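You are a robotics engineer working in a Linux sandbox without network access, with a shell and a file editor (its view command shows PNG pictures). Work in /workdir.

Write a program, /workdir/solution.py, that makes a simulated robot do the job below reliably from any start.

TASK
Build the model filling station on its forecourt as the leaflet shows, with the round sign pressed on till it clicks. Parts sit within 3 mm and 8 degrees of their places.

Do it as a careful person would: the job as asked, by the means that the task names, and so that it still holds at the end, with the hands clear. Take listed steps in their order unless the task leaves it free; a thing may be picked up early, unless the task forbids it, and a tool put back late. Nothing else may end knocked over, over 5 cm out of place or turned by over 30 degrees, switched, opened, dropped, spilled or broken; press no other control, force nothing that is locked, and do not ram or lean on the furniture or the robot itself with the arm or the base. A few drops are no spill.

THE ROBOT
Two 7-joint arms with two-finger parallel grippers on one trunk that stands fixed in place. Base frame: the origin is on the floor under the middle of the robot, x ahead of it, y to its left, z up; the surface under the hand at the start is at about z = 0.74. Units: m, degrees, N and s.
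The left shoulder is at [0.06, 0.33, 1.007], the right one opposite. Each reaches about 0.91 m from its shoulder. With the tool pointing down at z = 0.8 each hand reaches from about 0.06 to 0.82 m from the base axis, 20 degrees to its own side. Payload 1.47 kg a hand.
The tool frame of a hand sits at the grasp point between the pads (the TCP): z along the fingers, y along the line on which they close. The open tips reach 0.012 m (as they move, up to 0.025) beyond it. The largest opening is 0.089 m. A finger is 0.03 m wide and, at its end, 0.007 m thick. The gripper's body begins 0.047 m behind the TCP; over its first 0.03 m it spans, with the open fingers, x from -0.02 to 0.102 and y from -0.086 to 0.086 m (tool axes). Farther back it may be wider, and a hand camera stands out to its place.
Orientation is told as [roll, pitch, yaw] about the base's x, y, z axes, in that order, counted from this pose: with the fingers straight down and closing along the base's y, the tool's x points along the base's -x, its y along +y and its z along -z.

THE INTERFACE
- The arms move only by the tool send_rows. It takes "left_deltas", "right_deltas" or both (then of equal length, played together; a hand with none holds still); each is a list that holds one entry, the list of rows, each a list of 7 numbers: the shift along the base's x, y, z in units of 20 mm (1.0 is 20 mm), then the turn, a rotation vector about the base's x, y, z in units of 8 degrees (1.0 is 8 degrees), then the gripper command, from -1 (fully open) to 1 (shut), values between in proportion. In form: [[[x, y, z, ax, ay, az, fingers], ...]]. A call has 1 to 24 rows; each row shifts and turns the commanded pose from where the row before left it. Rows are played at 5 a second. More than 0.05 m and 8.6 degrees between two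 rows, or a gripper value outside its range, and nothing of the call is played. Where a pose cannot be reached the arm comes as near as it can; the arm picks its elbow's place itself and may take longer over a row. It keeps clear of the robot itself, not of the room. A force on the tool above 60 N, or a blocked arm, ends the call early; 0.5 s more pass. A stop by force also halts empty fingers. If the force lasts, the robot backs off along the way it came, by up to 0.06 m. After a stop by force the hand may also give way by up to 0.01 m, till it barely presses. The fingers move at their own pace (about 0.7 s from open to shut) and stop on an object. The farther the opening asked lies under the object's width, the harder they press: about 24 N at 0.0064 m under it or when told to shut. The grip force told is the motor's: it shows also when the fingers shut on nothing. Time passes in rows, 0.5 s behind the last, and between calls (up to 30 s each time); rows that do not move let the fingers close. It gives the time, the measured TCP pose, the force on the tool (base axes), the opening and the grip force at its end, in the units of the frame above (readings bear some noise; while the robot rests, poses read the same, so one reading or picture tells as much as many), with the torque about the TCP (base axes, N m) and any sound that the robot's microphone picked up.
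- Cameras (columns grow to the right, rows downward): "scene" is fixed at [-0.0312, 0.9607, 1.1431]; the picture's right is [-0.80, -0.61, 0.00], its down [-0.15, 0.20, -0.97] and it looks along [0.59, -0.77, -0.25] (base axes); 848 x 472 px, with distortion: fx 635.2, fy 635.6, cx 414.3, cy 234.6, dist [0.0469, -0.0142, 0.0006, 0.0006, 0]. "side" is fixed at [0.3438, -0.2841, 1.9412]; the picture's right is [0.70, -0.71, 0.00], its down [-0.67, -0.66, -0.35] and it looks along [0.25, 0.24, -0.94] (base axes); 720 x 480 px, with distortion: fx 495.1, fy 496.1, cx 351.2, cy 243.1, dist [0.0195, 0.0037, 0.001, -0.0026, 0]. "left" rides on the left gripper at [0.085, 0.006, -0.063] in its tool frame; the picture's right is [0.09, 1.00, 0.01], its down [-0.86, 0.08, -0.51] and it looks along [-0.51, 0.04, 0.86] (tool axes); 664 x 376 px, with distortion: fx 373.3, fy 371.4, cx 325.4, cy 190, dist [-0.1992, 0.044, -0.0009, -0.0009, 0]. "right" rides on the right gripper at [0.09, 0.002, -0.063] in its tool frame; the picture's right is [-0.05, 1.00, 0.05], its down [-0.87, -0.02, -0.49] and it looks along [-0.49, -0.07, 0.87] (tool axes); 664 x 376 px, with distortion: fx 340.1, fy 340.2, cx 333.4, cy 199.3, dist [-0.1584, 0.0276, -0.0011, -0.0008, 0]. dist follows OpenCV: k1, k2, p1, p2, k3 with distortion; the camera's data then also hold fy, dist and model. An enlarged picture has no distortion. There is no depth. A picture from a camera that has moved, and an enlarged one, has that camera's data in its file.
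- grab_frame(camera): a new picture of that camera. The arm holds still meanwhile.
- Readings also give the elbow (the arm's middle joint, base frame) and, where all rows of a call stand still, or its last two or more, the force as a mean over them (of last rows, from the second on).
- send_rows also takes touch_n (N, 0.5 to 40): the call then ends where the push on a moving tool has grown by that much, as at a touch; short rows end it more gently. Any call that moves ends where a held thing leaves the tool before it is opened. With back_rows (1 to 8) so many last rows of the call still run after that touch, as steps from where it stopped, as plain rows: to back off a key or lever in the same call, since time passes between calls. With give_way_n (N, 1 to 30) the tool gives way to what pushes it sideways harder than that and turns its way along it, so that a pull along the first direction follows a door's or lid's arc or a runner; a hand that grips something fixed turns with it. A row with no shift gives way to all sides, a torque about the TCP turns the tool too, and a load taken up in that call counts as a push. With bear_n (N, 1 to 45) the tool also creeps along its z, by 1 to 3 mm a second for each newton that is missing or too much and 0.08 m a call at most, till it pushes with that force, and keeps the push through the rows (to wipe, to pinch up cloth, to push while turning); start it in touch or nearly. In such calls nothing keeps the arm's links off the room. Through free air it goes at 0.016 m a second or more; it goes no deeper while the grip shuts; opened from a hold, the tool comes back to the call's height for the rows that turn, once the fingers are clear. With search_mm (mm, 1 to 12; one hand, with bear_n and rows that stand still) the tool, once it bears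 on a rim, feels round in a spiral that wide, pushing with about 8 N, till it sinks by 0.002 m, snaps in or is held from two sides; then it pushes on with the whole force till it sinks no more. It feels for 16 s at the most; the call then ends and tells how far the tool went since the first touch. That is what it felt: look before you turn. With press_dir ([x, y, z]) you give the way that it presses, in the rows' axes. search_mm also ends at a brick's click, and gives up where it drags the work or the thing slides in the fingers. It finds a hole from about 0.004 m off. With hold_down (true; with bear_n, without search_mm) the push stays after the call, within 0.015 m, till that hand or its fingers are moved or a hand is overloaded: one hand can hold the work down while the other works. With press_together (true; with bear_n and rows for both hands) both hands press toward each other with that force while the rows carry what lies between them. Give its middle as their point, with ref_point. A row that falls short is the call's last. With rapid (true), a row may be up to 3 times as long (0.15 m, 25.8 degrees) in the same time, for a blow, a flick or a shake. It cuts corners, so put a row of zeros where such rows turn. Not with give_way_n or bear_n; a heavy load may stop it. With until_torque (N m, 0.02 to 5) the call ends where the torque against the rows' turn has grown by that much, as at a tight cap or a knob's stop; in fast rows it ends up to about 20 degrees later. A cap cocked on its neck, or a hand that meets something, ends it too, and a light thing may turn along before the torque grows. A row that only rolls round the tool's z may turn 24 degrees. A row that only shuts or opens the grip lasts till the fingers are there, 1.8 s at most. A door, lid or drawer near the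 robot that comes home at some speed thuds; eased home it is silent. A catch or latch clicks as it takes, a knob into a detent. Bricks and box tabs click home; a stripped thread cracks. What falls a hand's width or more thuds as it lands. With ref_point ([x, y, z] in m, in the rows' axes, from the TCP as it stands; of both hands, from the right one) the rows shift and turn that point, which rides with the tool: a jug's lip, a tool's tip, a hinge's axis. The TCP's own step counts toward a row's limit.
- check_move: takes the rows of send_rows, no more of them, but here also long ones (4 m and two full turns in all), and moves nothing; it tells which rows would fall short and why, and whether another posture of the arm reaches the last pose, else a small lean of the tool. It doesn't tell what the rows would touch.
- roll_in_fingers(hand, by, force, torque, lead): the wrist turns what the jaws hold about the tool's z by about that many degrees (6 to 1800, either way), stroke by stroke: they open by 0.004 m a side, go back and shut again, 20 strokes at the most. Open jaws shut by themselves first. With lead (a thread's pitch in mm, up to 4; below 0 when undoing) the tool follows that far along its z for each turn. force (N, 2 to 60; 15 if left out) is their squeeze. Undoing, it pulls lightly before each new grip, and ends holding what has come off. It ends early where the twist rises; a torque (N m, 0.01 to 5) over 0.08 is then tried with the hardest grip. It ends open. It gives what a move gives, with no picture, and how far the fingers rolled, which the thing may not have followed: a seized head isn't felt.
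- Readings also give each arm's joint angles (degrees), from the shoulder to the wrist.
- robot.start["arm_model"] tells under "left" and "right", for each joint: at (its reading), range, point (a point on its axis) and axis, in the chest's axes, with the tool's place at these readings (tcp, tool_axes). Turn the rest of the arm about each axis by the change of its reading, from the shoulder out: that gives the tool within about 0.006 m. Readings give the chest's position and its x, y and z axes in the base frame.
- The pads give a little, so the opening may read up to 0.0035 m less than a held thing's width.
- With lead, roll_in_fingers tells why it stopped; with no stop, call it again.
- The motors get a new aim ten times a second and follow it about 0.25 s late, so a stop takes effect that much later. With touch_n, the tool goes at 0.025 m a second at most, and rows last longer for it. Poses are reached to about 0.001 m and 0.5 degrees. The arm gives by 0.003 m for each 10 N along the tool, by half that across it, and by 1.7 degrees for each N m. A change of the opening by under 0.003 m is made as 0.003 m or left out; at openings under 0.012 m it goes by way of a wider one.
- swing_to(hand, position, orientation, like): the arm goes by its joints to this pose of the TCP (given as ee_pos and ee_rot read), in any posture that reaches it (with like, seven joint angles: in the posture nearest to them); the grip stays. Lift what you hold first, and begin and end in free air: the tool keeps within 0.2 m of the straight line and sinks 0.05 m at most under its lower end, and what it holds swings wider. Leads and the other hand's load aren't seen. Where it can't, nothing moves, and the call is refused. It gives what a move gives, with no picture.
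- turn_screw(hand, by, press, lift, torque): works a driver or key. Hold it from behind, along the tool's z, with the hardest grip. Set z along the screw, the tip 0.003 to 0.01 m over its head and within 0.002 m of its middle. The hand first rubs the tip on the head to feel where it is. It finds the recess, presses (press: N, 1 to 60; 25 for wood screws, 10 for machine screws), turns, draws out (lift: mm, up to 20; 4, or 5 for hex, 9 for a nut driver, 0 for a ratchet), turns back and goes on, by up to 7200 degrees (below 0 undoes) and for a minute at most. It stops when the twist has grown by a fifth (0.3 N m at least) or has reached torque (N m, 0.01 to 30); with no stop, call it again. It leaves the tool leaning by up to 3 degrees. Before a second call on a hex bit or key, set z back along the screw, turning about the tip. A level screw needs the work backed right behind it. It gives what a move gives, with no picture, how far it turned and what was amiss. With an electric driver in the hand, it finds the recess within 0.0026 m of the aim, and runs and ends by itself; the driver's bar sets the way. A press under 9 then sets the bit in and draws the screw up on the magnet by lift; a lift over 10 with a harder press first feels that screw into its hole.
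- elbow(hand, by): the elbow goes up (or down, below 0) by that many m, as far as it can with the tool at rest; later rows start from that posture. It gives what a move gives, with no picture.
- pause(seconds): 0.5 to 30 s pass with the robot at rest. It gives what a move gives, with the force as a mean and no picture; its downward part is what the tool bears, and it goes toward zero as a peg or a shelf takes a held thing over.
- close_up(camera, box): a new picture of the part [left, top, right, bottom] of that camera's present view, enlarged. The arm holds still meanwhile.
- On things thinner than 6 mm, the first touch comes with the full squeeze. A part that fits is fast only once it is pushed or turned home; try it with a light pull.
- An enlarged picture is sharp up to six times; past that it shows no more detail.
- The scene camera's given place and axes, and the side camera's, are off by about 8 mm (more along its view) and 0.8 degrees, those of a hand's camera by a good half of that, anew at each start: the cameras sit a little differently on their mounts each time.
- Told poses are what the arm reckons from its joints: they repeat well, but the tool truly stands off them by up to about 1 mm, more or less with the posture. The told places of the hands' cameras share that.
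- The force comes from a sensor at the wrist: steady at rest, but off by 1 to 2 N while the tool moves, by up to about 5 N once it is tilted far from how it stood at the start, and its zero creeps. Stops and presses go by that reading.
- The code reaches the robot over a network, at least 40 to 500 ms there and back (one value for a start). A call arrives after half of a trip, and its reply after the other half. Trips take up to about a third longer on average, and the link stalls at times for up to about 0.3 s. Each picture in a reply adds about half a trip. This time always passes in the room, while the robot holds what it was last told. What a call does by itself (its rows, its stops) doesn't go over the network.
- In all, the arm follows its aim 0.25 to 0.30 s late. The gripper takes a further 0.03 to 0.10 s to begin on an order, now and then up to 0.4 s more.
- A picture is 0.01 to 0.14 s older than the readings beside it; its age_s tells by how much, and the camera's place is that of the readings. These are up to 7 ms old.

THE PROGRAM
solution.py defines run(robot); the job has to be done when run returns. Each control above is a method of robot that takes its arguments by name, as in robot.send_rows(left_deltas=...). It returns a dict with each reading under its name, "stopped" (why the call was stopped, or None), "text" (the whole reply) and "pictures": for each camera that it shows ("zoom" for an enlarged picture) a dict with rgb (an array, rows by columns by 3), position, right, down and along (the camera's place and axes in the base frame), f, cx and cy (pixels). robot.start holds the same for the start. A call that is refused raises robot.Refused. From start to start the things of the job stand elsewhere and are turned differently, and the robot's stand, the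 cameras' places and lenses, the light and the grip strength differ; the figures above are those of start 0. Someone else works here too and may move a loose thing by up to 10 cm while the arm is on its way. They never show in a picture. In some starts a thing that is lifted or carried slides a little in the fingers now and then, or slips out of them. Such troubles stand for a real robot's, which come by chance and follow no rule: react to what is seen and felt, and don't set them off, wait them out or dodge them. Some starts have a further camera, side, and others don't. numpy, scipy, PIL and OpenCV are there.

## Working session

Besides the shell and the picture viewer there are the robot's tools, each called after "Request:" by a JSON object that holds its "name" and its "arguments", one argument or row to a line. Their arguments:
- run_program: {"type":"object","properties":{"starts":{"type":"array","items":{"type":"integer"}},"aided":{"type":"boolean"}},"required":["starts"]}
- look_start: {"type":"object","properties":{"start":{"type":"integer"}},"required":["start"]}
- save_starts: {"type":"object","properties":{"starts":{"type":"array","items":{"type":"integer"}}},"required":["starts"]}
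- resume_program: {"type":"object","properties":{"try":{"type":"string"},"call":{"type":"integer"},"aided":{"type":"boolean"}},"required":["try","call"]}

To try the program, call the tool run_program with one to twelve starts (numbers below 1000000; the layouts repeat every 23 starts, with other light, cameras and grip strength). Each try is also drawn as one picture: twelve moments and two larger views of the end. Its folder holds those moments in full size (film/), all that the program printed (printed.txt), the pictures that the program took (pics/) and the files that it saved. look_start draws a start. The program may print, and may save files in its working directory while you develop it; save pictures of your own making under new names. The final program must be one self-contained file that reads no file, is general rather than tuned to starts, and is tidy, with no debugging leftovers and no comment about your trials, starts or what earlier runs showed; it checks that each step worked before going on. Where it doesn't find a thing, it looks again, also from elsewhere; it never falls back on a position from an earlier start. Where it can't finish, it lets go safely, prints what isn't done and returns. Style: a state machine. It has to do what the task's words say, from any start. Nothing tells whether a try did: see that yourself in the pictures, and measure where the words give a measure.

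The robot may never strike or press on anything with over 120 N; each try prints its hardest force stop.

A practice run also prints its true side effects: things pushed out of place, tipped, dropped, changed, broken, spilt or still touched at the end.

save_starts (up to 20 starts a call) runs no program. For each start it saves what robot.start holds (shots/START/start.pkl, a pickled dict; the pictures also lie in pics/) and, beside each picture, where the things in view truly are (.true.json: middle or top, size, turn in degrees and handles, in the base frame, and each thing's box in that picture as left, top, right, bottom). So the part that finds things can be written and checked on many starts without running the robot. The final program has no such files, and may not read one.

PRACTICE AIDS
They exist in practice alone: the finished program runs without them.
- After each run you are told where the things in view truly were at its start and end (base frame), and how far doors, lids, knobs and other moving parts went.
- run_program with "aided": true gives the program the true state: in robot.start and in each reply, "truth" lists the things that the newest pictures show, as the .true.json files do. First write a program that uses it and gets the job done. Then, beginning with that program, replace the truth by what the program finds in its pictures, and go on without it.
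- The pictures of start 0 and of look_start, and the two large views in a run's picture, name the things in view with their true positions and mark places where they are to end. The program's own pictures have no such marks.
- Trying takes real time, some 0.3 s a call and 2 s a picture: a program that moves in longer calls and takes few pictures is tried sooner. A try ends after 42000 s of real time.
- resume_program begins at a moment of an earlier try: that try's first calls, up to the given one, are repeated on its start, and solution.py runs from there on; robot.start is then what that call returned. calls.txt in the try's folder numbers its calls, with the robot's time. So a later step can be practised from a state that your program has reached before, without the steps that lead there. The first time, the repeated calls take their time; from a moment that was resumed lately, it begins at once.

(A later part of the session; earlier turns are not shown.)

```bash
cd /workdir; cat src/a_geometry.py src/b_shapes.py
```

```text
"""Builds the model filling station on its forecourt, in the order of the leaflet.

Lengths are in mm and angles in degrees.  A pose is a 4x4 matrix, and a box is the 4x4
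matrix that maps the cube [-1, 1]^3 onto it.  Most functions also take stacks of them.
"""
import itertools
from dataclasses import dataclass

import cv2
import numpy as np
from numpy.linalg import inv, norm
from scipy.spatial.transform import Rotation


class Trouble(Exception):
    """A step did not work out."""


# ---------------------------------------------------------------------------- geometry

X, Y, Z = np.eye(3)
CUBE = np.array(list(itertools.product((-1.0, 1.0), repeat=3)))
BASE = np.eye(4)
NO_BOXES = np.zeros((0, 4, 4))


def unit(vectors):
    return vectors / np.maximum(norm(vectors, axis=-1, keepdims=True), 1e-9)


def pose(at=(0, 0, 0), turn=(0, 0, 0)):
    """The pose with this position and rotation vector."""
    at, turn = np.broadcast_arrays(np.asarray(at, float), np.asarray(turn, float))
    rotation = Rotation.from_rotvec(np.radians(turn).reshape(-1, 3)).as_matrix()
    result = np.tile(np.eye(4), at.shape[:-1] + (1, 1))
    result[..., :3, :3] = rotation.reshape(at.shape + (3,))
    result[..., :3, 3] = at
    return result


def spin(axis, angles):
    return pose(turn=np.multiply.outer(angles, axis))


def frame(metres, axes):
    """The pose that a reading gives as a position and three axes."""
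    return pose(1000 * np.array(metres),
                Rotation.from_matrix(np.transpose(axes)).as_rotvec(degrees=True))


def levelled(place):
    return pose(origin(place), Z * np.degrees(np.arctan2(place[1, 0], place[0, 0])))


def angle_between(a, b):
    return np.degrees(np.arccos(np.clip((a * b).sum(-1), -1, 1)))


def origin(poses):
    return poses[..., :3, 3]


def turn_of(poses):
    turns = Rotation.from_matrix(poses[..., :3, :3].reshape(-1, 3, 3)).as_rotvec(degrees=True)
    return turns.reshape(poses.shape[:-2] + (3,))


def rotate(poses, vectors):
    return vectors @ np.swapaxes(poses[..., :3, :3], -1, -2)


def carry(poses, points):
    """Where points (n, 3) given in these poses lie outside them."""
    return rotate(poses, points) + origin(poses)[..., None, :]


def step_between(a, b):
    """Shift and turn, in the outer axes, from pose a to pose b."""
    return np.concatenate([origin(b) - origin(a), turn_of(b @ inv(a))], axis=-1)


def stepped(poses, steps):
    """The poses shifted, and turned about their own origins, in the outer axes."""
    steps = np.asarray(steps, float)
    return pose(origin(poses) + steps[..., :3], steps[..., 3:]) @ pose(-origin(poses)) @ poses


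def apart(a, b):
    """Distance and angle between poses."""
    step = step_between(a, b)
    return norm(step[..., :3], axis=-1), norm(step[..., 3:], axis=-1)


def line(a, b, stride=25.0, swing=7.0):
    """Evenly spaced poses from a (left out) to b."""
    distance, angle = apart(a, b)
    count = int(max(distance / stride, angle / swing)) + 1
    return stepped(a, np.outer(np.arange(1, count + 1) / count, step_between(a, b)))


def lattice(xs, ys, zs):
    return np.stack(np.meshgrid(xs, ys, zs), axis=-1).reshape(-1, 3).astype(float)


def box(x, y, z):
    """The box with these (low, high) bounds; a single number stands for (-it, it)."""
    low, high = np.transpose([bound if np.ndim(bound) else (-bound, bound) for bound in (x, y, z)])
    return pose((low + high) / 2) @ np.diag([*np.abs(high - low) / 2, 1])


def grown(boxes, margin):
    size = norm(boxes[..., :3, :3], axis=-2)
    return boxes * np.concatenate([1 + margin / size, np.ones_like(size[..., :1])], axis=-1)[..., None, :]


def inside(points, boxes):
    """Which of the points lie in one of the boxes."""
    return (np.abs(carry(inv(boxes), points)).max(-1) < 1).any(0)


def corners(boxes):
    return carry(boxes, CUBE).reshape(boxes.shape[:-3] + (-1, 3))


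def clearance(bodies, obstacles, most=30.0):
    """Least gap between each body (n, k, 4, 4) and the obstacles (m, 4, 4), by separating axes."""
    result = np.full(len(bodies), most)
    if not len(bodies) or not len(obstacles):
        return result
    size = norm(obstacles[:, :3, :3], axis=1)
    into = inv(obstacles / np.c_[size, np.ones(len(size))][:, None])
    centres = np.einsum("mij,nkj->nkmi", into[:, :3], bodies[..., 3], optimize=True)
    radius = norm(bodies[..., :3, :3], axis=(-2, -1))
    n, k, m = np.nonzero((np.abs(centres) - size).max(-1) - radius[..., None] < most)
    sides = np.swapaxes(into[m, :3, :3] @ bodies[n, k, :3, :3], 1, 2)
    crossed = np.cross(sides[:, :, None], np.eye(3)).reshape(-1, 9, 3)
    axes = unit(np.concatenate([np.broadcast_to(np.eye(3), sides.shape), sides, crossed], axis=1))
    gaps = (np.abs(axes @ centres[n, k, m, :, None])[..., 0]
            - np.abs(axes @ np.swapaxes(sides, 1, 2)).sum(-1) - (np.abs(axes) @ size[m, :, None])[..., 0])
    np.minimum.at(result, n, np.where(norm(axes, axis=-1) > 0.5, gaps, -np.inf).max(-1))
    return result


def hidden(eye, points, boxes):
    """Which points have one of the boxes between them and the eye."""
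    into = inv(boxes)
    begin = carry(into, eye[None])
    along = carry(into, points + unit(eye - points)) - begin + 1e-12
    near, far = (-1 - begin) / along, (1 - begin) / along
    enter, leave = np.minimum(near, far).max(-1), np.maximum(near, far).min(-1)
    return ((enter < leave) & (enter < 1) & (leave > 0)).any(0)


# ---------------------------------------------------------------------------- the kit

# Hue, hue spread, range of saturation, range of brightness.
COLOURS = {
    "white": (0, 999, (-1, 0.26), (0.30, 2)),
    "bright": (0, 999, (-1, 0.26), (0.56, 2)),
    "grey": (0, 999, (-1, 0.36), (0.10, 0.62)),
    "dark": (0, 999, (-1, 2), (-1, 0.40)),
    "red": (2, 24, (0.32, 2), (0.12, 2)),
    "yellow": (51, 18, (0.26, 2), (0.22, 2)),
    "green": (144, 34, (0.40, 2), (0.08, 2)),
    "grass": (82, 24, (0.33, 2), (0.20, 2)),
    "blue": (214, 24, (0.22, 2), (0.12, 2)),
    "wood": (33, 15, (0.26, 0.75), (0.25, 2)),
    "table": (135, 55, (0.07, 0.55), (0.10, 2)),
}
CHANNEL = {name: index for index, name in enumerate(COLOURS)}


class Shape:
    """What a thing looks like, what room it takes and where it can be held.

    Its origin is the middle of its foot, with z up as it stands in the finished model.
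    """

    def __init__(self, name, period=180, ups=(Z,), play=0.5):
        self.name = name
        self.ups = ups  # the sides that can be uppermost when it rests, the usual one first
        self.play = play  # how far askew it can sit between the pads
        self.twins = spin(Z, np.arange(0, 360, period))  # turns that leave it looking the same
        self.solids = NO_BOXES
        self.edges = np.zeros((0, 4, 3))  # point, normal of one face, of the other, direction
        self.spots = np.zeros((0, 2, 3))  # point, normal
        self.channels = np.zeros(0, int)
        self.weights = np.zeros(0)
        self.holds = []  # (pose with y along the line of closing, width)

    def solid(self, piece):
        self.solids = np.concatenate([self.solids, piece[None]])

    def edge(self, a, b, normal, other_normal):
        count = int(np.clip(norm(b - a) / 2.5, 3, 20))
        rest = np.broadcast_to([normal, other_normal, unit(b - a)], (count, 3, 3))
        points = np.linspace(a, b, count + 2)[1:-1, None]
        self.edges = np.concatenate([self.edges, np.concatenate([points, rest], axis=1)])

    def outline(self, points, normal, closed=True):
        points, normal = np.array(points, float), unit(np.array(normal, float))
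        for a, b in list(zip(points, np.roll(points, -1, axis=0)))[:None if closed else -1]:
            self.edge(a, b, normal, normal)

    def dots(self, points, normals, colour, weight=1.0):
        spots = np.stack(np.broadcast_arrays(points, unit(np.array(normals, float))), axis=1)
        self.spots = np.concatenate([self.spots, spots])
        self.channels = np.r_[self.channels, [CHANNEL[colour]] * len(spots)]
        self.weights = np.r_[self.weights, [weight / len(spots)] * len(spots)]

    def patch(self, piece, faces, colour, weight=1.0, outlined=True):
        """Colours these faces of a box, over whatever colour was there."""
        covered = np.abs(carry(inv(piece), self.spots[:, 0])).max(1, initial=0) < 1.01
        covered &= (self.spots[:, 1] @ np.transpose(faces)).max(1, initial=0) > 0.9
        self.spots, self.channels, self.weights = (
            table[~covered] for table in (self.spots, self.channels, self.weights))
        for normal in faces:
            u, v = np.roll(normal, 1), np.roll(normal, 2)
            counts = [int(np.clip(norm(rotate(piece, side)) / 3, 1, 5)) for side in (u, v)]
            grid = [normal + a * u + b * v
                    for a, b in itertools.product(*[np.linspace(-1, 1, 2 * n + 1)[1::2] for n in counts])]
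            self.dots(carry(piece, np.array(grid)), normal, colour, weight)
            if outlined:
                self.outline(carry(piece, normal + np.array([u + v, u - v, -u - v, v - u])), normal)

    def block(self, piece, colour, weight=1.0):
        self.solid(piece)
        self.patch(piece, [X, -X, Y, -Y, Z, -Z], colour, weight, outlined=False)
        for along, a, b in itertools.product((X, Y, Z), (-1, 1), (-1, 1)):
            u, v = a * np.roll(along, 1), b * np.roll(along, 2)
            self.edge(*carry(piece, np.array([u + v - along, u + v + along])), u, v)

    def hold(self, axis, width, *points):
        closing = pose(turn=unit(np.cross(Y, axis)) * np.degrees(np.arccos(axis[1])))
        self.holds += [(pose(point) @ closing, width) for point in points]

    def join(self, other, place):
        """Takes in another shape that stands at this place."""
        def moved(marks):
            return rotate(place, marks) + np.outer(np.arange(marks.shape[1]) == 0, origin(place))

        self.solids = np.concatenate([self.solids, place @ other.solids])
        self.edges = np.concatenate([self.edges, moved(other.edges)])
        self.spots = np.concatenate([self.spots, moved(other.spots)])
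        self.channels = np.r_[self.channels, other.channels]
        self.weights = np.r_[self.weights, 0.1 * other.weights]

    def finished(self):
        """Shuffles the marks, so that the first few of them stand for all."""
        order = np.random.default_rng(0).permutation
        self.edges = self.edges[order(len(self.edges))]
        mixed = order(len(self.spots))
        self.spots, self.channels, self.weights = self.spots[mixed], self.channels[mixed], self.weights[mixed]
        self.corners = corners(self.solids)
        self.middle = (self.corners.min(0) + self.corners.max(0)) / 2
        self.radius = norm(self.corners - self.middle, axis=1).max()
        return self

    def resting(self, up):
        """Its pose on a level surface through the origin, with this direction of it upward."""
        axis = unit(np.cross(up, Z)) if abs(up[2]) < 1 else X
        turned = spin(axis, np.degrees(np.arccos(up[2]))) @ pose(-self.middle)
        return pose(-Z * carry(turned, self.corners)[:, 2].min()) @ turned


def wall(name, half, period=180):
    shape = Shape(name, period, ups=(Z, Y, X, -Z) + (-Y, -X) * (period == 360))
    shape.block(box(half, 4, (0, 76)), "white")
    shape.patch(box(half, 4, (62, 67)), [Y, -Y], "red", 1.5)
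    shape.patch(box(half, 4, (62, 67)), [X, -X], "red", 0.3, outlined=False)
    shape.hold(Y, 8, (0, 0, 64))
    if half < 40:
        shape.hold(X, 2 * half, (0, 0, 64), (0, 0, 40))
    else:
        shape.hold(Y, 8, (-30, 0, 64), (30, 0, 64), (-44, 0, 45), (44, 0, 45))
        shape.hold(Z, 76, (-30, 0, 38), (0, 0, 38), (30, 0, 38))
    return shape


def short_wall():
    return wall("short wall", 17.6).finished()


def back_wall():
    shape = wall("long wall", 55)
    shape.patch(box(9.5, 4, (43, 55)), [Y, -Y], "dark", 0.7)
    return shape.finished()


def shop_front():
    shape = wall("shop front", 55, period=360)
    shape.patch(box(9.5, 4, (43, 55)), [Y], "white", 0.7, outlined=False)
    shape.patch(box((-46, 6.5), 4, (24.5, 55.3)), [-Y], "dark", 0.7)
    shape.patch(box((20, 42.5), 4, (11.3, 55.3)), [-Y], "red", 0.7)
    return shape.finished()


def roof():
    shape = Shape("roof", ups=(Z, -Z, Y))
    shape.block(box(58.6, 28.1, (4.2, 11.3)), "red", 0.5)
    shape.patch(box(55.05, 24.75, (4.2, 12.3)), [Z], "grey")
    shape.dots([(x, y, 12) for x in (-50, -25, 0, 25, 50) for y in (-26.5, 26.5)]
               + [(x, y, 12) for x in (-57, 57) for y in (-15, 0, 15)], Z, "red")
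    shape.block(box(8.7, 6.6, (12.3, 18.3)), "white", 0.1)
    shape.solid(box(46.5, 17.3, (0, 4.2)))
    shape.patch(box(46.5, 17.3, (4, 11)), [-Z], "white")
    shape.hold(Y, 57, (0, 0, 6), (-25, 0, 6), (25, 0, 6))
    return shape.finished()


def pump(colour):
    shape = Shape(colour + " pump", ups=(Z, Y, X))
    shape.block(box(10, 7, (0, 46)), colour)
    shape.patch(box(7.1, 7, (29.3, 42)), [Y, -Y], "white", 0.3)
    shape.solid(box(6.5, 4.5, (46, 59)))
    shape.patch(box(5, 4, (49, 58.5)), [Y, -Y, Z], "white", 0.5, outlined=False)
    shape.solid(box(13, 2, (14, 38)))
    shape.hold(Y, 14, (0, 0, 36))
    return shape.finished()


def column():
    shape = Shape("column", period=90, ups=(Z, Y))
    shape.block(box(6, 6, (0, 96)), "white")
    shape.patch(box(6, 6, (15, 33)), [X, -X, Y, -Y], "red", 0.7)
    shape.block(box(3.5, 3.5, (96, 100.5)), "white", 0.1)
    for axis in (X, Y):
        shape.hold(axis, 12, (0, 0, 80), (0, 0, 58))
    return shape.finished()


def canopy():
    shape = Shape("canopy", ups=(Z, -Z, Y))
    shape.block(box(78, 27, (0, 12)), "white")
    shape.patch(box(76, 27, (2, 10)), [Y, -Y], "red", 0.4, outlined=False)
    for x in (-60, 60):
        shape.patch(box((x - 3.8, x + 3.8), 3.8, (0, 1)), [-Z], "grey", 0.3)
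    shape.hold(Y, 54, (0, 0, 6), (-30, 0, 6), (30, 0, 6))
    return shape.finished()


def pole():
    shape = Shape("pole", ups=(Z, Y, X))
    shape.block(box(6, 4, (0, 94)), "grey")
    shape.block(box(4, 2.3, (94, 99.5)), "white", 0.1)
    shape.hold(Y, 8, (0, 0, 78), (0, 0, 56))
    shape.hold(X, 12, (0, 0, 78), (0, 0, 56))
    return shape.finished()


def sign():
    shape = Shape("sign", ups=(Y, Z), play=4)
    shape.block(box(10, 7, (0, 11)), "yellow", 0.5)
    disc = pose(31 * Z)
    spokes = rotate(spin(Y, np.arange(0, 360, 22.5)), X)
    for angle in (0, 45, 90, 135):
        shape.solid(disc @ spin(Y, angle) @ box(21, 5.15, 8.7))
    shape.dots(carry(disc, 22 * spokes), spokes, "yellow")
    for side in (Y, -Y):
        face = pose(5.15 * side) @ disc
        shape.dots(carry(face, 18.5 * spokes), side, "red")
        shape.dots(carry(face, 14.5 * spokes[np.abs(spokes[:, 2]) > 0.6]), side, "white", 0.5)
        for radius, outer in ((22, spokes), (17, side + 0 * spokes)):
            ring = [carry(face, radius * spokes), side + 0 * spokes, outer, np.cross(spokes, Y)]
            shape.edges = np.concatenate([shape.edges] + 2 * [np.stack(ring, axis=1)])
    shape.hold(Y, 10.3, (0, 0, 36))
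    for spoke in spokes[[0, 1, 2, -1, -2]]:
        shape.hold(spoke, 44, (0, 0, 31))
    return shape.finished()


def taxi():
    shape = Shape("taxi", period=360, ups=(Z, Y, -Y), play=2)
    for piece in (box(55, 19.5, (5, 18)), box(41, 20.5, (0, 16)), box((-25, 11), 15, (18, 33))):
        shape.solid(piece)
    for x, z in (((-52, -36), 20), ((-22, -12), 31), ((0, 9), 31), ((24, 50), 19)):
        shape.patch(box(x, 14, (z - 1, z)), [Z], "yellow", 0.4, outlined=False)
    shape.patch(box(20, 20.4, (7, 16)), [Y, -Y], "yellow", outlined=False)
    for side in (1, -1):
        flank = np.array([1, side, 1])
        shape.outline(flank * [(-31.9, 17.3, 19), (21.2, 17.3, 19), (10, 15.3, 30.3), (-23.1, 15.3, 30.3)],
                      flank * [0, 1, 0.25])
        shape.dots(flank * [(x, 16.3, 24.5) for x in (-22, -14, -7, 3, 10)], flank * [0, 1, 0.25], "dark", 0.5)
        arch = np.array([(-9.5, 20.4, 5.4), (-6.5, 20.4, 14.3), (0, 20.4, 16.8), (6.5, 20.4, 14.3), (9.5, 20.4, 5.4)])
        shape.outline(flank * np.concatenate([arch - 33.75 * X, arch + 33.75 * X]), side * Y, closed=False)
        shape.edge(flank * [-45, 19.5, 17], flank * [45, 19.5, 17], Z, Z)
    for top, bottom in ((11.6, 20.3), (-25.2, -32.5)):
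        normal = (np.sign(top), 0, 1)
        shape.outline([(top, -14, 30.2), (top, 14, 30.2), (bottom, 16, 20.8), (bottom, -16, 20.8)], normal)
        shape.dots([((top + bottom) / 2, y, 25.5) for y in (-9, -3, 3, 9)], normal, "dark", 0.4)
    for x, z in ((54, 16), (-55.5, 18)):
        shape.edge(np.array([x, -13, z]), np.array([x, 13, z]), Z, Z)
    shape.hold(Y, 41, (0, 0, 12), (-20, 0, 12), (20, 0, 12), (-36, 0, 12), (36, 0, 12))
    return shape.finished()


def forecourt():
    def level(x, y, half_x, half_y, z):
        return box((x - half_x, x + half_x), (y - half_y, y + half_y), (z - 1, z))

    shape = Shape("forecourt", period=360)
    shape.block(box(150, 95, (-16, 0)), "white", 0.05)
    shape.patch(box(150, 95, (-1, 0)), [Z], "white", outlined=False)
    shape.patch(level(-68, 57, 75, 31, 0.4), [Z], "grass")
    shape.patch(level(-40, -66, 43.5, 22.7, 0), [Z], "grey", 0.2)
    shape.solid(level(-40, -12, 78, 14, 4) @ np.diag([1, 1, 7, 1]) @ pose(-0.86 * Z))
    for rim in ((82, 58, 55.3, 26.3, 0), (82, 58, 46.7, 17.7, 0), (118, -62, 6.3, 4.3, 0),
                (-100, -12, 6.3, 6.3, 4), (20, -12, 6.3, 6.3, 4),
                (-60, -12, 10.3, 7.3, 4), (-20, -12, 10.3, 7.3, 4)):
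        shape.outline(carry(level(*rim), np.array([Z + X + Y, Z + X - Y, Z - X - Y, Z - X + Y])), Z)
    return shape.finished()


def board():
    shape = Shape("board")
    shape.block(box(350, 160, (0, 8)), "blue")
    return shape.finished()


def leaflet():
    shape, sheet = Shape("leaflet", period=360), Shape("sheet")
    sheet.patch(box(210, (0, 12), (0, 300)), [-Y], "white", 10)
    sheet.solid(box(214, (0, 12), (0, 304)))
    shape.join(sheet, spin(X, -27))
    shape.solid(box(214, (65, 195), (0, 110)))
    return shape.finished()


@dataclass(eq=False)
class Step:
    """A step of the leaflet: the part, its pose on the forecourt, and how it goes in."""
    shape: Shape
    goal: np.ndarray
    depth: float  # of its seat
    lead: tuple = (0, 0)  # the corner of its foot that is leaned into a tight socket first
    clicks: bool = False

    @property
    def side(self):
        return np.array([*self.lead, 0.0])

    def entering(self, outward, height, lean=1.0):
        """Its pose over the goal, leaned toward the leading corner and shifted that way."""
        half = np.diag(self.shape.solids[0])[:3]
        tilt = lean * self.side * np.minimum(4, np.degrees(1 / half))
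        corner = self.side * half
        return pose(corner + outward * self.side + height * Z, np.cross(Z, tilt)) @ pose(-corner)


SHORT_WALL, COLUMN = short_wall(), column()
STEPS = [
    Step(SHORT_WALL, pose((31, 58, -10), 90 * Z), 10, (0, 1)),
    Step(SHORT_WALL, pose((133, 58, -10), 90 * Z), 10, (0, -1)),
    Step(back_wall(), pose((82, 80, -10)), 10, (1, 1)),
    Step(shop_front(), pose((82, 36, -10)), 10, (1, -1)),
    Step(roof(), pose((82, 58, 62)), 4),
    Step(pump("red"), pose((-60, -12, -4)), 8, (-1, -1)),
    Step(pump("green"), pose((-20, -12, -4)), 8, (1, -1)),
    Step(COLUMN, pose((-100, -12, -10)), 14, (-1, -1)),
    Step(COLUMN, pose((20, -12, -10)), 14, (1, -1)),
    Step(canopy(), pose((-40, -12, 86)), 5),
    Step(pole(), pose((118, -62, -10)), 10, (1, -1)),
    Step(sign(), pose((118, -62, 84)), 6, clicks=True),
    Step(taxi(), pose((-40, -66, 0)), 2),
]
```

```bash
cd /workdir; cat src/c_vision.py src/d_arm.py
```

```text
# ---------------------------------------------------------------------------- vision

RANDOM = np.random.default_rng(0)


def camera_pose(picture):
    return frame(picture["position"], [picture["right"], picture["down"], picture["along"]])


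def features(rgb):
    """For each pixel: how well it fits each colour, then the doubled direction of its edge."""
    def within(value, low, high, soft):
        return np.clip(np.minimum(value - low, high - value) / soft + 0.5, 0, 1)

    hue, saturation, brightness = cv2.split(cv2.cvtColor(rgb / 255, cv2.COLOR_RGB2HSV))
    layers = [within((hue - middle + 180) % 360 - 180, -spread, spread, 10)
              * within(saturation, *saturations, 0.16) * within(brightness, *brightnesses, 0.12)
              for middle, spread, saturations, brightnesses in COLOURS.values()]
    smooth = np.sqrt(cv2.GaussianBlur(rgb, (0, 0), 0.7) + 10)
    across, down = (cv2.Sobel(smooth, -1, *order, scale=1 / 8) for order in ((1, 0), (0, 1)))
    strength = (across ** 2 + down ** 2).sum(-1) + 0.08
    for doubled in (down ** 2 - across ** 2, -2 * across * down):
        layers.append(cv2.GaussianBlur(doubled.sum(-1) / strength, (0, 0), 1.5))
    return cv2.GaussianBlur(np.stack(layers, axis=-1), (0, 0), 0.6)


class View:
    """A picture from a hand's camera of things at about this depth."""

    def __init__(self, picture, arm, depth):
        self.arm, self.told = arm, camera_pose(picture)
        self.focal, self.centre = picture["f"], np.array([picture["cx"], picture["cy"]])
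        self.rgb = picture["rgb"]
        rgb = np.float32(self.rgb * arm.gains)
        self.size = np.array(rgb.shape[1::-1])
        self.image = cv2.GaussianBlur(255 * (rgb / 255) ** 1.6, (0, 0), 0.8)
        self.hand = arm.tool @ finger_boxes(arm.width)
        self.shrink = min(1.0, depth / self.focal / 0.6)
        self.features = features(cv2.resize(rgb, None, fx=self.shrink, fy=self.shrink,
                                            interpolation=cv2.INTER_AREA))
        self.free = np.zeros(self.features.shape[:2], np.uint8)
        self.free[1:-1, 1:-1] = 1
        for piece in carry(inv(self.camera) @ self.hand, CUBE):
            if piece[:, 2].min() > 15:
                cv2.fillConvexPoly(self.free, cv2.convexHull(np.int32(self.pixels(piece) * self.shrink)), 0)

    @property
    def camera(self):
        return self.told @ self.arm.correction

    def pixels(self, seen):
        """Where points given in the camera's frame lie in the picture."""
        return seen[..., :2] * (self.focal / np.maximum(seen[..., 2:], 1)) + self.centre

    def cells(self, seen):
        """Row and column of the features at these points; outside the picture, of its rim."""
        cell = ((self.pixels(seen) + 0.5) * self.shrink).astype(np.int32)
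        return cell[..., 1].clip(0, self.free.shape[0] - 1), cell[..., 0].clip(0, self.free.shape[1] - 1)

    def facing(self, poses, marks):
        """The marks' points in the camera's frame, and which of them face it."""
        relative = (inv(self.camera) @ poses).astype(np.float32)
        seen = carry(relative, marks[:, 0].astype(np.float32))
        eye = -(origin(relative)[..., None, :] @ relative[..., :3, :3])[..., 0, :]
        heights = [eye @ marks[:, k].T - (marks[:, 0] * marks[:, k]).sum(1) for k in (1, len(marks[0]) // 2)]
        return relative, seen, np.maximum(*heights) > 0.15 * seen[..., 2]

    def unhidden(self, shape, place, marks, others):
        blockers = np.concatenate([place @ shape.solids @ np.diag([0.97, 0.97, 0.97, 1]), others, self.hand])
        return ~hidden(origin(self.camera), carry(place, marks[:, 0] + 0.3 * marks[:, 1]), blockers)


def colour_share(views, points, colours):
    """For each point, the mean fit of the views to one of the colours, and how many views show it."""
    fit, count = 0, 0
    for view in views:
        cell = view.cells(carry(inv(view.camera), points))
        fit = fit + view.free[cell] * view.features[cell][:, colours].max(1)
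        count = count + view.free[cell]
    return fit / np.maximum(count, 1), count


def likeness(shape, poses, views, others=None, count=None):
    """How well the shape in each pose fits the views in colour and edges, from 0 to about 1.

    With other boxes given, the poses lie near the first, and what is hidden there is left out.
    """
    spots, edges = shape.spots[:count], shape.edges[:count]
    colour, colour_weight, edge, edge_weight = np.zeros((4, len(poses)))
    for view in views:
        _, seen, shown = view.facing(poses, spots)
        cell = view.cells(seen)
        shown = shown * view.free[cell] * shape.weights[:count]
        if others is not None:
            shown *= view.unhidden(shape, poses[0], spots, others)
        colour += (shown * view.features[(*cell, shape.channels[:count])]).sum(1)
        colour_weight += shown.sum(1)

        relative, seen, shown = view.facing(poses, edges)
        cell = view.cells(seen)
        shown = shown * view.free[cell]
        if others is not None:
            shown *= view.unhidden(shape, poses[0], edges, others)
        along = rotate(relative, edges[:, 3].astype(np.float32))
        a, b = (along[..., k] * seen[..., 2] - seen[..., k] * along[..., 2] for k in (0, 1))
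        agreement = view.features[(*cell, -2)] * (a * a - b * b) + view.features[(*cell, -1)] * 2 * a * b
        edge += (shown * agreement / (a * a + b * b + 100)).sum(1)
        edge_weight += shown.sum(1)
    colour /= colour_weight + 0.03 * shape.weights[:count].sum()
    return colour ** 1.5 * (0.1 + 1.4 * edge / (edge_weight + 0.05 * len(edges)))


def varied(shape, place, steps, axes):
    """The place shifted, and turned about the shape's middle, by steps in the given axes."""
    pivot = pose(carry(place, shape.middle)[0] - origin(axes)) @ axes
    return pivot @ pose(steps[..., :3], steps[..., 3:]) @ inv(pivot) @ place


def match_edges(shape, place, view, reach, others):
    """Points of the shape's edges, each with the plane through the camera and the edge seen near it."""
    relative, seen, shown = view.facing(place, shape.edges)
    pixels = view.pixels(seen)
    shown &= ((pixels > 5) & (pixels < view.size - 5)).all(1) & view.unhidden(shape, place, shape.edges, others)
    if not shown.any():
        return np.zeros((2, 0, 3))
    edges, seen, pixels = shape.edges[shown], seen[shown], pixels[shown]
    along = unit(view.pixels(seen + rotate(relative, edges[:, 3])) - pixels)
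    across = along[:, ::-1] * [-1, 1]
    span = np.maximum(2.0, reach * view.focal / seen[:, 2:])
    offsets = np.arange(-np.ceil(span.max()) - 1.5, np.ceil(span.max()) + 2, 0.5)
    profiles = np.mean([
        cv2.remap(view.image, np.float32((pixels + slide * along)[:, None] + offsets[:, None] * across[:, None]),
                  None, cv2.INTER_LINEAR, borderMode=cv2.BORDER_REPLICATE) for slide in (-2, 0, 2)], axis=0)
    slope = norm(profiles[:, 2:] - profiles[:, :-2], axis=2)
    before, here, after, offsets = slope[:, :-2], slope[:, 1:-1], slope[:, 2:], offsets[2:-2]
    peaks = (here >= after) & (here > before) & (here > 2.5) & (np.abs(offsets) < span)
    best = np.arange(len(edges)), (peaks * np.sqrt(here) * np.exp(-(offsets / span) ** 2)).argmax(1)
    offset = offsets[best[1]] + (before - after)[best] / np.minimum(4 * (before + after - 2 * here)[best], -1e-6)
    planes = np.c_[across, (((view.centre - pixels) * across).sum(1) - offset) / view.focal]
    return np.array([edges[:, 0], unit(planes)])[:, peaks[best]]


def misfits(place, cameras, matches):
    return np.concatenate([(carry(inv(camera) @ place, points) * planes).sum(1)
                           for camera, (points, planes) in zip(cameras, matches)])


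def least_errors(errors, unknowns, slack, tolerance):
    """Robust least squares for unknowns that should stay within their slack of zero."""
    stiffness = 1 / np.square(slack)
    for _ in range(4):
        error = errors(unknowns)
        slopes = np.array([errors(unknowns + nudge) - error for nudge in 1e-3 * np.eye(len(slack))]) / 1e-3
        weighted = slopes * 1000 / (len(error) + 30) / (1 + (error / tolerance) ** 2)
        unknowns = unknowns - np.linalg.solve(weighted @ slopes.T + np.diag(stiffness),
                                              weighted @ error + stiffness * unknowns)
    return unknowns


def locate(shape, guess, views, slack, others, axes=BASE):
    """How well the shape fits the views within about the slack of the guess, and where.

    Ever smaller random steps find its colours, then its edges are laid on those in the pictures.
    """
    step, cameras = np.zeros(6), [view.camera for view in views]
    for scale in (1, 0.7, 0.5, 0.35, 0.25, 0.17, 0.12):
        steps = step + RANDOM.normal(size=(160, 6)) * slack * RANDOM.integers(0, 3, (160, 6)) * scale / 2
        steps[0] = step
        scores = likeness(shape, varied(shape, guess, steps, axes), views, others, 150)
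        step = steps[np.argmax(scores / (1 + 0.005 * np.square(steps / slack).sum(1)))]
    for reach in (2.0, 1.2, 0.7, 0.5):
        matches = [match_edges(shape, varied(shape, guess, step, axes), view, reach, others) for view in views]
        step = least_errors(lambda step: misfits(varied(shape, guess, step, axes), cameras, matches),
                            step, slack, 0.35 * reach)
    place = varied(shape, guess, step, axes)
    return likeness(shape, place[None], views, others)[0], place


def sightings(shape, place, views, others):
    """How many of the views would show a good part of the shape."""
    count = 0
    for view in views:
        _, seen, facing = view.facing(place, shape.spots)
        shown = facing * view.free[view.cells(seen)] * view.unhidden(shape, place, shape.spots, others)
        count += shown @ shape.weights > 0.4 * (facing @ shape.weights)
    return count


def layings(shape, up, views, ground, others, pitch):
    """Poses of the shape, at rest on the ground points, that put one of its upper marks on its colour."""
    rest = shape.resting(up)
    marks, upward = carry(rest, shape.spots[:, 0]), rotate(rest, shape.spots[:, 1])[:, 2] > 0.3
    period = 360 / len(shape.twins) if abs(up[2]) == 1 else 360
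    reach = norm(carry(rest, shape.corners)[:, :2], axis=1).max()
    turns = spin(Z, np.arange(0, period, min(15, 90 * pitch / reach)))
    for channel in set(shape.channels[upward]):
        choice = marks[upward & (shape.channels == channel)]
        mark = choice[norm(choice - 100 * Z, axis=1).argmin()]
        tops = ground + mark[2] * Z
        share, count = colour_share(views, tops, [CHANNEL["bright"] if channel == CHANNEL["white"] else channel])
        likely = np.nonzero((share > 0.25) & (count >= min(2, len(views))))[0]
        likely = likely[np.argsort(-share[likely] * count[likely] ** 0.25)[:8000]]
        likely = likely[clearance(pose(tops[likely])[:, None], others, 1.0) > 0][:1200]
        yield (pose(ground[likely])[:, None] @ turns @ pose(-mark * [1, 1, 0]) @ rest).reshape(-1, 4, 4)


def search(shape, views, ground, ups, others, pitch=3.0):
    """The few likeliest places of the shape, resting with one of these sides up on the ground points."""
    trials = np.concatenate([poses for up in ups for poses in layings(shape, up, views, ground, others, pitch)])
    for count, keep in ((14, 10000), (40, 1500), (150, 1500)) if len(trials) else ():
        batches = np.array_split(trials, len(trials) * count // 100000 + 1)
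        scores = np.concatenate([likeness(shape, batch, views, count=count) for batch in batches])
        trials = trials[np.argsort(-scores)[:keep]]
    trials = trials[clearance(trials[:, None] @ shape.solids, others, 1.0) > -4]
    places = []
    while len(trials) and len(places) < 6:
        places.append(trials[0])
        distance = norm(carry(trials, shape.middle) - carry(trials[0], shape.middle), axis=-1)[:, 0]
        angle = apart(trials[:, None], trials[0] @ shape.twins)[1].min(1)
        trials = trials[(distance > 4 * pitch) | (angle > 40)]
    return places


# ---------------------------------------------------------------------------- the arms

DOWN = spin(Y, 180)
WIDE_OPEN = 89.0


def fingertip(width):
    """How far the fingertips reach beyond the TCP at this opening."""
    return np.sqrt(55.0 ** 2 - (width / 2 - 9) ** 2) - 30


def finger_boxes(width):
    """Pad, backing, pivot and outer links of both fingers, in the tool frame."""
    pieces = [(15, (0, 7), (-40, 0)), (8, (7, 14), (-40, -9)), (14, (0, 18), (-55, -40)),
              (8, (16, 34), (-70, -49)), (7, (30, 54 - width / 8), (-86, -60))]
    return np.array([box(x, side * (width / 2 + np.array(out)), fingertip(width) + np.array(back))
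                     for side in (-1, 1) for x, out, back in pieces])


class Arm:
    """One arm with its gripper and camera: its kinematics, its readings and its calls."""

    def __init__(self, robot, side):
        self.robot, self.side = robot, side
        start = robot.start
        model = start["arm_model"][side]
        chest = frame(start["chest position"], start["chest axes"])
        self.pivots = carry(chest, 1000 * np.array(model["point"]))
        self.axes = unit(rotate(chest, np.array(model["axis"])))
        self.model_joints = np.array(model["at"])
        self.model_tool = chest @ frame(model["tcp"], model["tool_axes"])
        self.limits = np.array(model["range"]) + [7, -7]
        self.limits[3, 0], self.limits[5, 0] = 32, 15  # short of a straight elbow or wrist
        self.shoulder = self.pivots[0]
        self.home = pose([330, 1.3 * self.shoulder[1], 1150]) @ spin(X, 180)
        self.command = -1.0
        self.load = NO_BOXES  # what it holds, in the tool frame
        self.read(start)
        self.optics = start["pictures"][side]
        self.told_mount = inv(self.tool) @ camera_pose(self.optics)
        self.correction = BASE  # from the camera's told pose to its true one
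        self.gains = np.ones(3)  # for its white balance
        self.shell = np.array([
            box(24, 52, (-80, -46)), box(33, 50, (-125, -80)), box(38, 38, (-160, -125)),
            box(46, 46, (-285, -160)), box((-57, -33), 17, (-119, -80)),
            self.told_mount @ box(16, 16, (-32, 0)),
            pose([58, 0, -105], -35 * Y) @ box(30, 9, 6)])
        forearm = unit(self.pivots[4] - self.pivots[3]) @ self.axes[4] * self.axes[4]
        self.links = [(2, self.link(self.pivots[1], self.pivots[2], 68)),
                      (3, self.link(self.pivots[3], self.pivots[4] - 250 * unit(forearm), 75)),
                      (4, self.link(self.pivots[4] - 250 * unit(forearm), self.pivots[4], 58))]

    @staticmethod
    def link(a, b, radius):
        along = unit(b - a)
        return (pose((a + b) / 2, unit(np.cross(Z, along)) * np.degrees(np.arccos(along[2])))
                @ box(radius, radius, norm(b - a) / 2 + 0.8 * radius))

    @property
    def mount(self):
        return self.told_mount @ self.correction

    def read(self, reply):
        attitude = Rotation.from_euler("xyz", reply[self.side + "_ee_rot"], degrees=True)
        self.tool = pose(1000 * np.array(reply[self.side + "_ee_pos"]),
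                         attitude.as_rotvec(degrees=True)) @ DOWN
        self.joints = np.array(reply[self.side + "_joint angles"])
        self.force = np.array(reply[self.side + "_force"])
        self.width = 1000 * reply[self.side + "_grip_width"]
        self.stopped, self.text = reply["stopped"], reply["text"]

    def chain(self, joints):
        """How far each link (n, 7, 4, 4) has moved from where the model has it."""
        turns = pose(self.pivots, (joints - self.model_joints)[..., None] * self.axes) @ pose(-self.pivots)
        return np.stack(list(itertools.accumulate(np.swapaxes(turns, 0, 1), np.matmul)), axis=1)

    def forward(self, joints):
        return self.chain(joints)[:, -1] @ self.model_tool

    def solve(self, tools, roll=0.0):
        """Joint angles with the elbow up for tool poses (n, 4, 4), and whether they reach them.

        The last joint stays within half a turn of the given roll.
        """
        wrist = origin(tools) - 250 * tools[:, :3, 2] - self.shoulder
        joints = np.tile([0.0, 15, 0, 85, 0, 70, 0], (len(tools), 1))
        joints[:, 0] = np.degrees(np.arctan2(wrist[:, 1], wrist[:, 0])) * np.sign(self.axes[0, 2])
        weight = np.array([1, 1, 1, 5, 5, 5.0])
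        miss = np.full(len(tools), np.inf)
        for _ in range(25):
            busy = np.nonzero(miss > 0.3)[0]
            if not len(busy):
                break
            links = self.chain(joints[busy])
            reached = links[:, -1] @ self.model_tool
            error = step_between(reached, tools[busy]) * weight
            miss[busy] = norm(error, axis=1)
            axes = rotate(links, self.axes[:, None])[:, :, 0]
            levers = origin(reached)[:, None] - carry(links, self.pivots[:, None])[:, :, 0]
            slopes = np.concatenate([np.radians(np.cross(axes, levers)), axes], axis=2) * weight
            slopes[:, 2] = 0
            normal = np.swapaxes(slopes, 1, 2) @ slopes + 0.02 * np.eye(6)
            change = (slopes @ np.linalg.solve(normal, error[..., None]))[..., 0]
            moved = joints[busy] + np.clip(change, [-25] * 6 + [-180], [25] * 6 + [180])
            joints[busy, :6] = np.clip(moved[:, :6], *self.limits[:6].T)
            joints[busy, 6] = (moved[:, 6] - roll + 180) % 360 - 180 + roll
        return joints, (miss < 1) & (np.abs(joints[:, 6]) < self.limits[6, 1])

    def hand(self, width):
        return np.concatenate([finger_boxes(width), self.shell])

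    def body(self, tools, joints, riding):
        """Boxes (n, k, 4, 4) of the arm's links and of what rides on the tool."""
        links = self.chain(joints)
        arm = np.stack([links[:, index] @ piece for index, piece in self.links], axis=1)
        return np.concatenate([tools[:, None] @ riding, arm], axis=1)

    @property
    def riding(self):
        return np.concatenate([self.hand(self.width), self.load])

    @property
    def boxes(self):
        return self.body(self.tool[None], self.joints[None], self.riding)[0]

    def follow(self, tools, **options):
        """Sends the tool through the poses; tells whether it went without a stop."""
        tools = np.concatenate([self.tool[None], tools])
        steps = step_between(tools[:-1], tools[1:]) / [20, 20, 20, 8, 8, 8]
        rows = np.c_[steps, np.full(len(steps), self.command)]
        for batch in np.array_split(rows, -(-len(rows) // 24)):
            self.read(self.robot.send_rows(**{self.side + "_deltas": [batch.tolist()]}, **options))
            if self.stopped:
                return False
        return True

    def move(self, tool, stride=25.0, swing=7.0, **options):
        return self.follow(line(self.tool, tool, stride, swing), **options)

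    def settle(self, tool, within=0.5):
        """Works off what friction in the joints leaves between the tool and the pose."""
        for _ in range(3):
            distance, angle = apart(self.tool, tool)
            if distance > within or angle > within:
                self.move(tool)

    def grip(self, width):
        self.command = float(np.clip(1 - 2 * width / WIDE_OPEN, -1, 1))
        self.follow(self.tool[None])

    def unfold(self):
        """Goes home, into the elbow-up posture that all plans assume."""
        goal = self.solve(self.home[None])[0][0]
        for _ in range(8):
            left = np.abs(goal - self.joints)
            if left.max() < 12:
                return
            joints = self.joints + (goal - self.joints) * min(1, 60 / left[:6].max())
            tool = self.forward(joints[None])[0]
            attitude = Rotation.from_matrix((tool @ DOWN)[:3, :3]).as_euler("xyz", degrees=True)
            try:
                self.read(self.robot.swing_to(hand=self.side, position=(origin(tool) / 1000).tolist(),
                                              orientation=attitude.tolist(), like=joints.tolist()))
            except self.robot.Refused:
                self.move(self.tool @ spin(Z, -np.clip(self.joints[6], -60, 60)))

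    def raise_elbow(self):
        """Brings the elbow back up if it has drifted from where the plans have it."""
        postures = np.array([self.joints, self.solve(self.tool[None])[0][0]])
        actual, planned = carry(self.chain(postures)[:, 3], self.pivots[3])[:, 0]
        if norm(actual - planned) > 50:
            self.read(self.robot.elbow(hand=self.side, by=0.3))

    def passes(self, tools, riding, obstacles):
        """Whether the tool can go through these neighbouring poses without touching anything."""
        joints, reached = self.solve(tools)
        return (reached.all() and np.ptp(joints[:, 6]) < 90
                and clearance(self.body(tools, joints, riding), obstacles, 5.0).min() > 1.2)

    def path(self, stops, stride):
        """Tool poses and joint angles along straight lines in joint space through the stops."""
        joints = [stops[:1]]
        for a, b in zip(stops, stops[1:]):
            tools = self.forward(np.linspace(a, b, 9))
            distance, angle = apart(tools[:-1], tools[1:])
            count = int(8 * max(distance.max() / stride, angle.max() / 7)) + 1
            joints.append(np.linspace(a, b, count + 1)[1:])
        joints = np.concatenate(joints)
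        return self.forward(joints), joints

    def route(self, goal, riding, obstacles, start=None):
        """Tool poses that lead to the goal clear of the obstacles, or None: out, across and in."""
        ends = np.array([self.tool if start is None else start, goal])
        first = self.solve(ends[:1], self.joints[6] if start is None else 0)[0][0]
        (last,), (reached,) = self.solve(ends[1:])
        gaps = clearance(self.body(ends, np.array([first, last]), riding), obstacles)

        def free(stops):
            tools, joints = self.path(stops, 14)
            distances = norm(origin(tools)[:, None] - origin(ends), axis=-1)
            needed = (gaps - 0.3 * np.abs(gaps) - 0.5 + 0.1 * distances).min(1).clip(max=16)
            return (clearance(self.body(tools, joints, riding), obstacles, 17.0) > needed).all()

        def ways_out(end, joints):
            yield [joints]
            for direction in (Z, -end[:3, 2], Z - 0.5 * unit((origin(end) - self.shoulder) * [1, 1, 0])):
                stops = [joints]
                for stop, fine in zip(*self.solve(pose(np.outer([35, 80, 140, 220], direction)) @ end, joints[6])):
                    if not (fine and free([stops[-1], stop])):
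                        break
                    stops = stops + [stop]
                    yield stops

        if not reached:
            return None
        pairs = itertools.product(ways_out(ends[0], first), ways_out(goal, last))
        pairs = sorted(pairs, key=lambda pair: len(pair[0] + pair[1]))
        for between, (out, back) in itertools.product(([], list(self.solve(self.home[None])[0])), pairs):
            across = [out[-1], *between, back[-1]]
            if free(across):
                legs = [self.path(*leg)[0] for leg in ((out, 14), (across, 28), (back[::-1], 14))]
                return np.concatenate([legs[0], legs[0][-1:], legs[1], legs[1][-1:], legs[2], [goal]])
        return None

    def picture(self, points, enlarged=False):
        """A view without distortion of these points, enlarged to them or as wide as it goes."""
        height, width = self.optics["rgb"].shape[:2]
        low, high = np.zeros(2), np.array([width, height], float)
        seen = carry(inv(self.tool @ self.told_mount), points)
        if enlarged:
            rays = np.clip(seen / np.maximum(seen[:, 2:], 10), [-1.3, -0.9, 1], [1.3, 0.9, 1])
            lens = np.array([[self.optics["f"], 0, self.optics["cx"]],
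                             [0, self.optics.get("fy", self.optics["f"]), self.optics["cy"]], Z])
            pixels = cv2.projectPoints(rays, 0 * Z, 0 * Z, lens, self.optics.get("dist"))[0][:, 0]
            half = np.clip(np.ptp(pixels, axis=0) / 2, 30, high / 2)
            middle = np.clip((pixels.min(0) + pixels.max(0)) / 2, half, high - half)
            low, high = middle - half, middle + half
        reply = self.robot.close_up(camera=self.side, box=[int(edge) for edge in (*low, *high)])
        return View(reply["pictures"]["zoom"], self, norm(seen.mean(0)))
```

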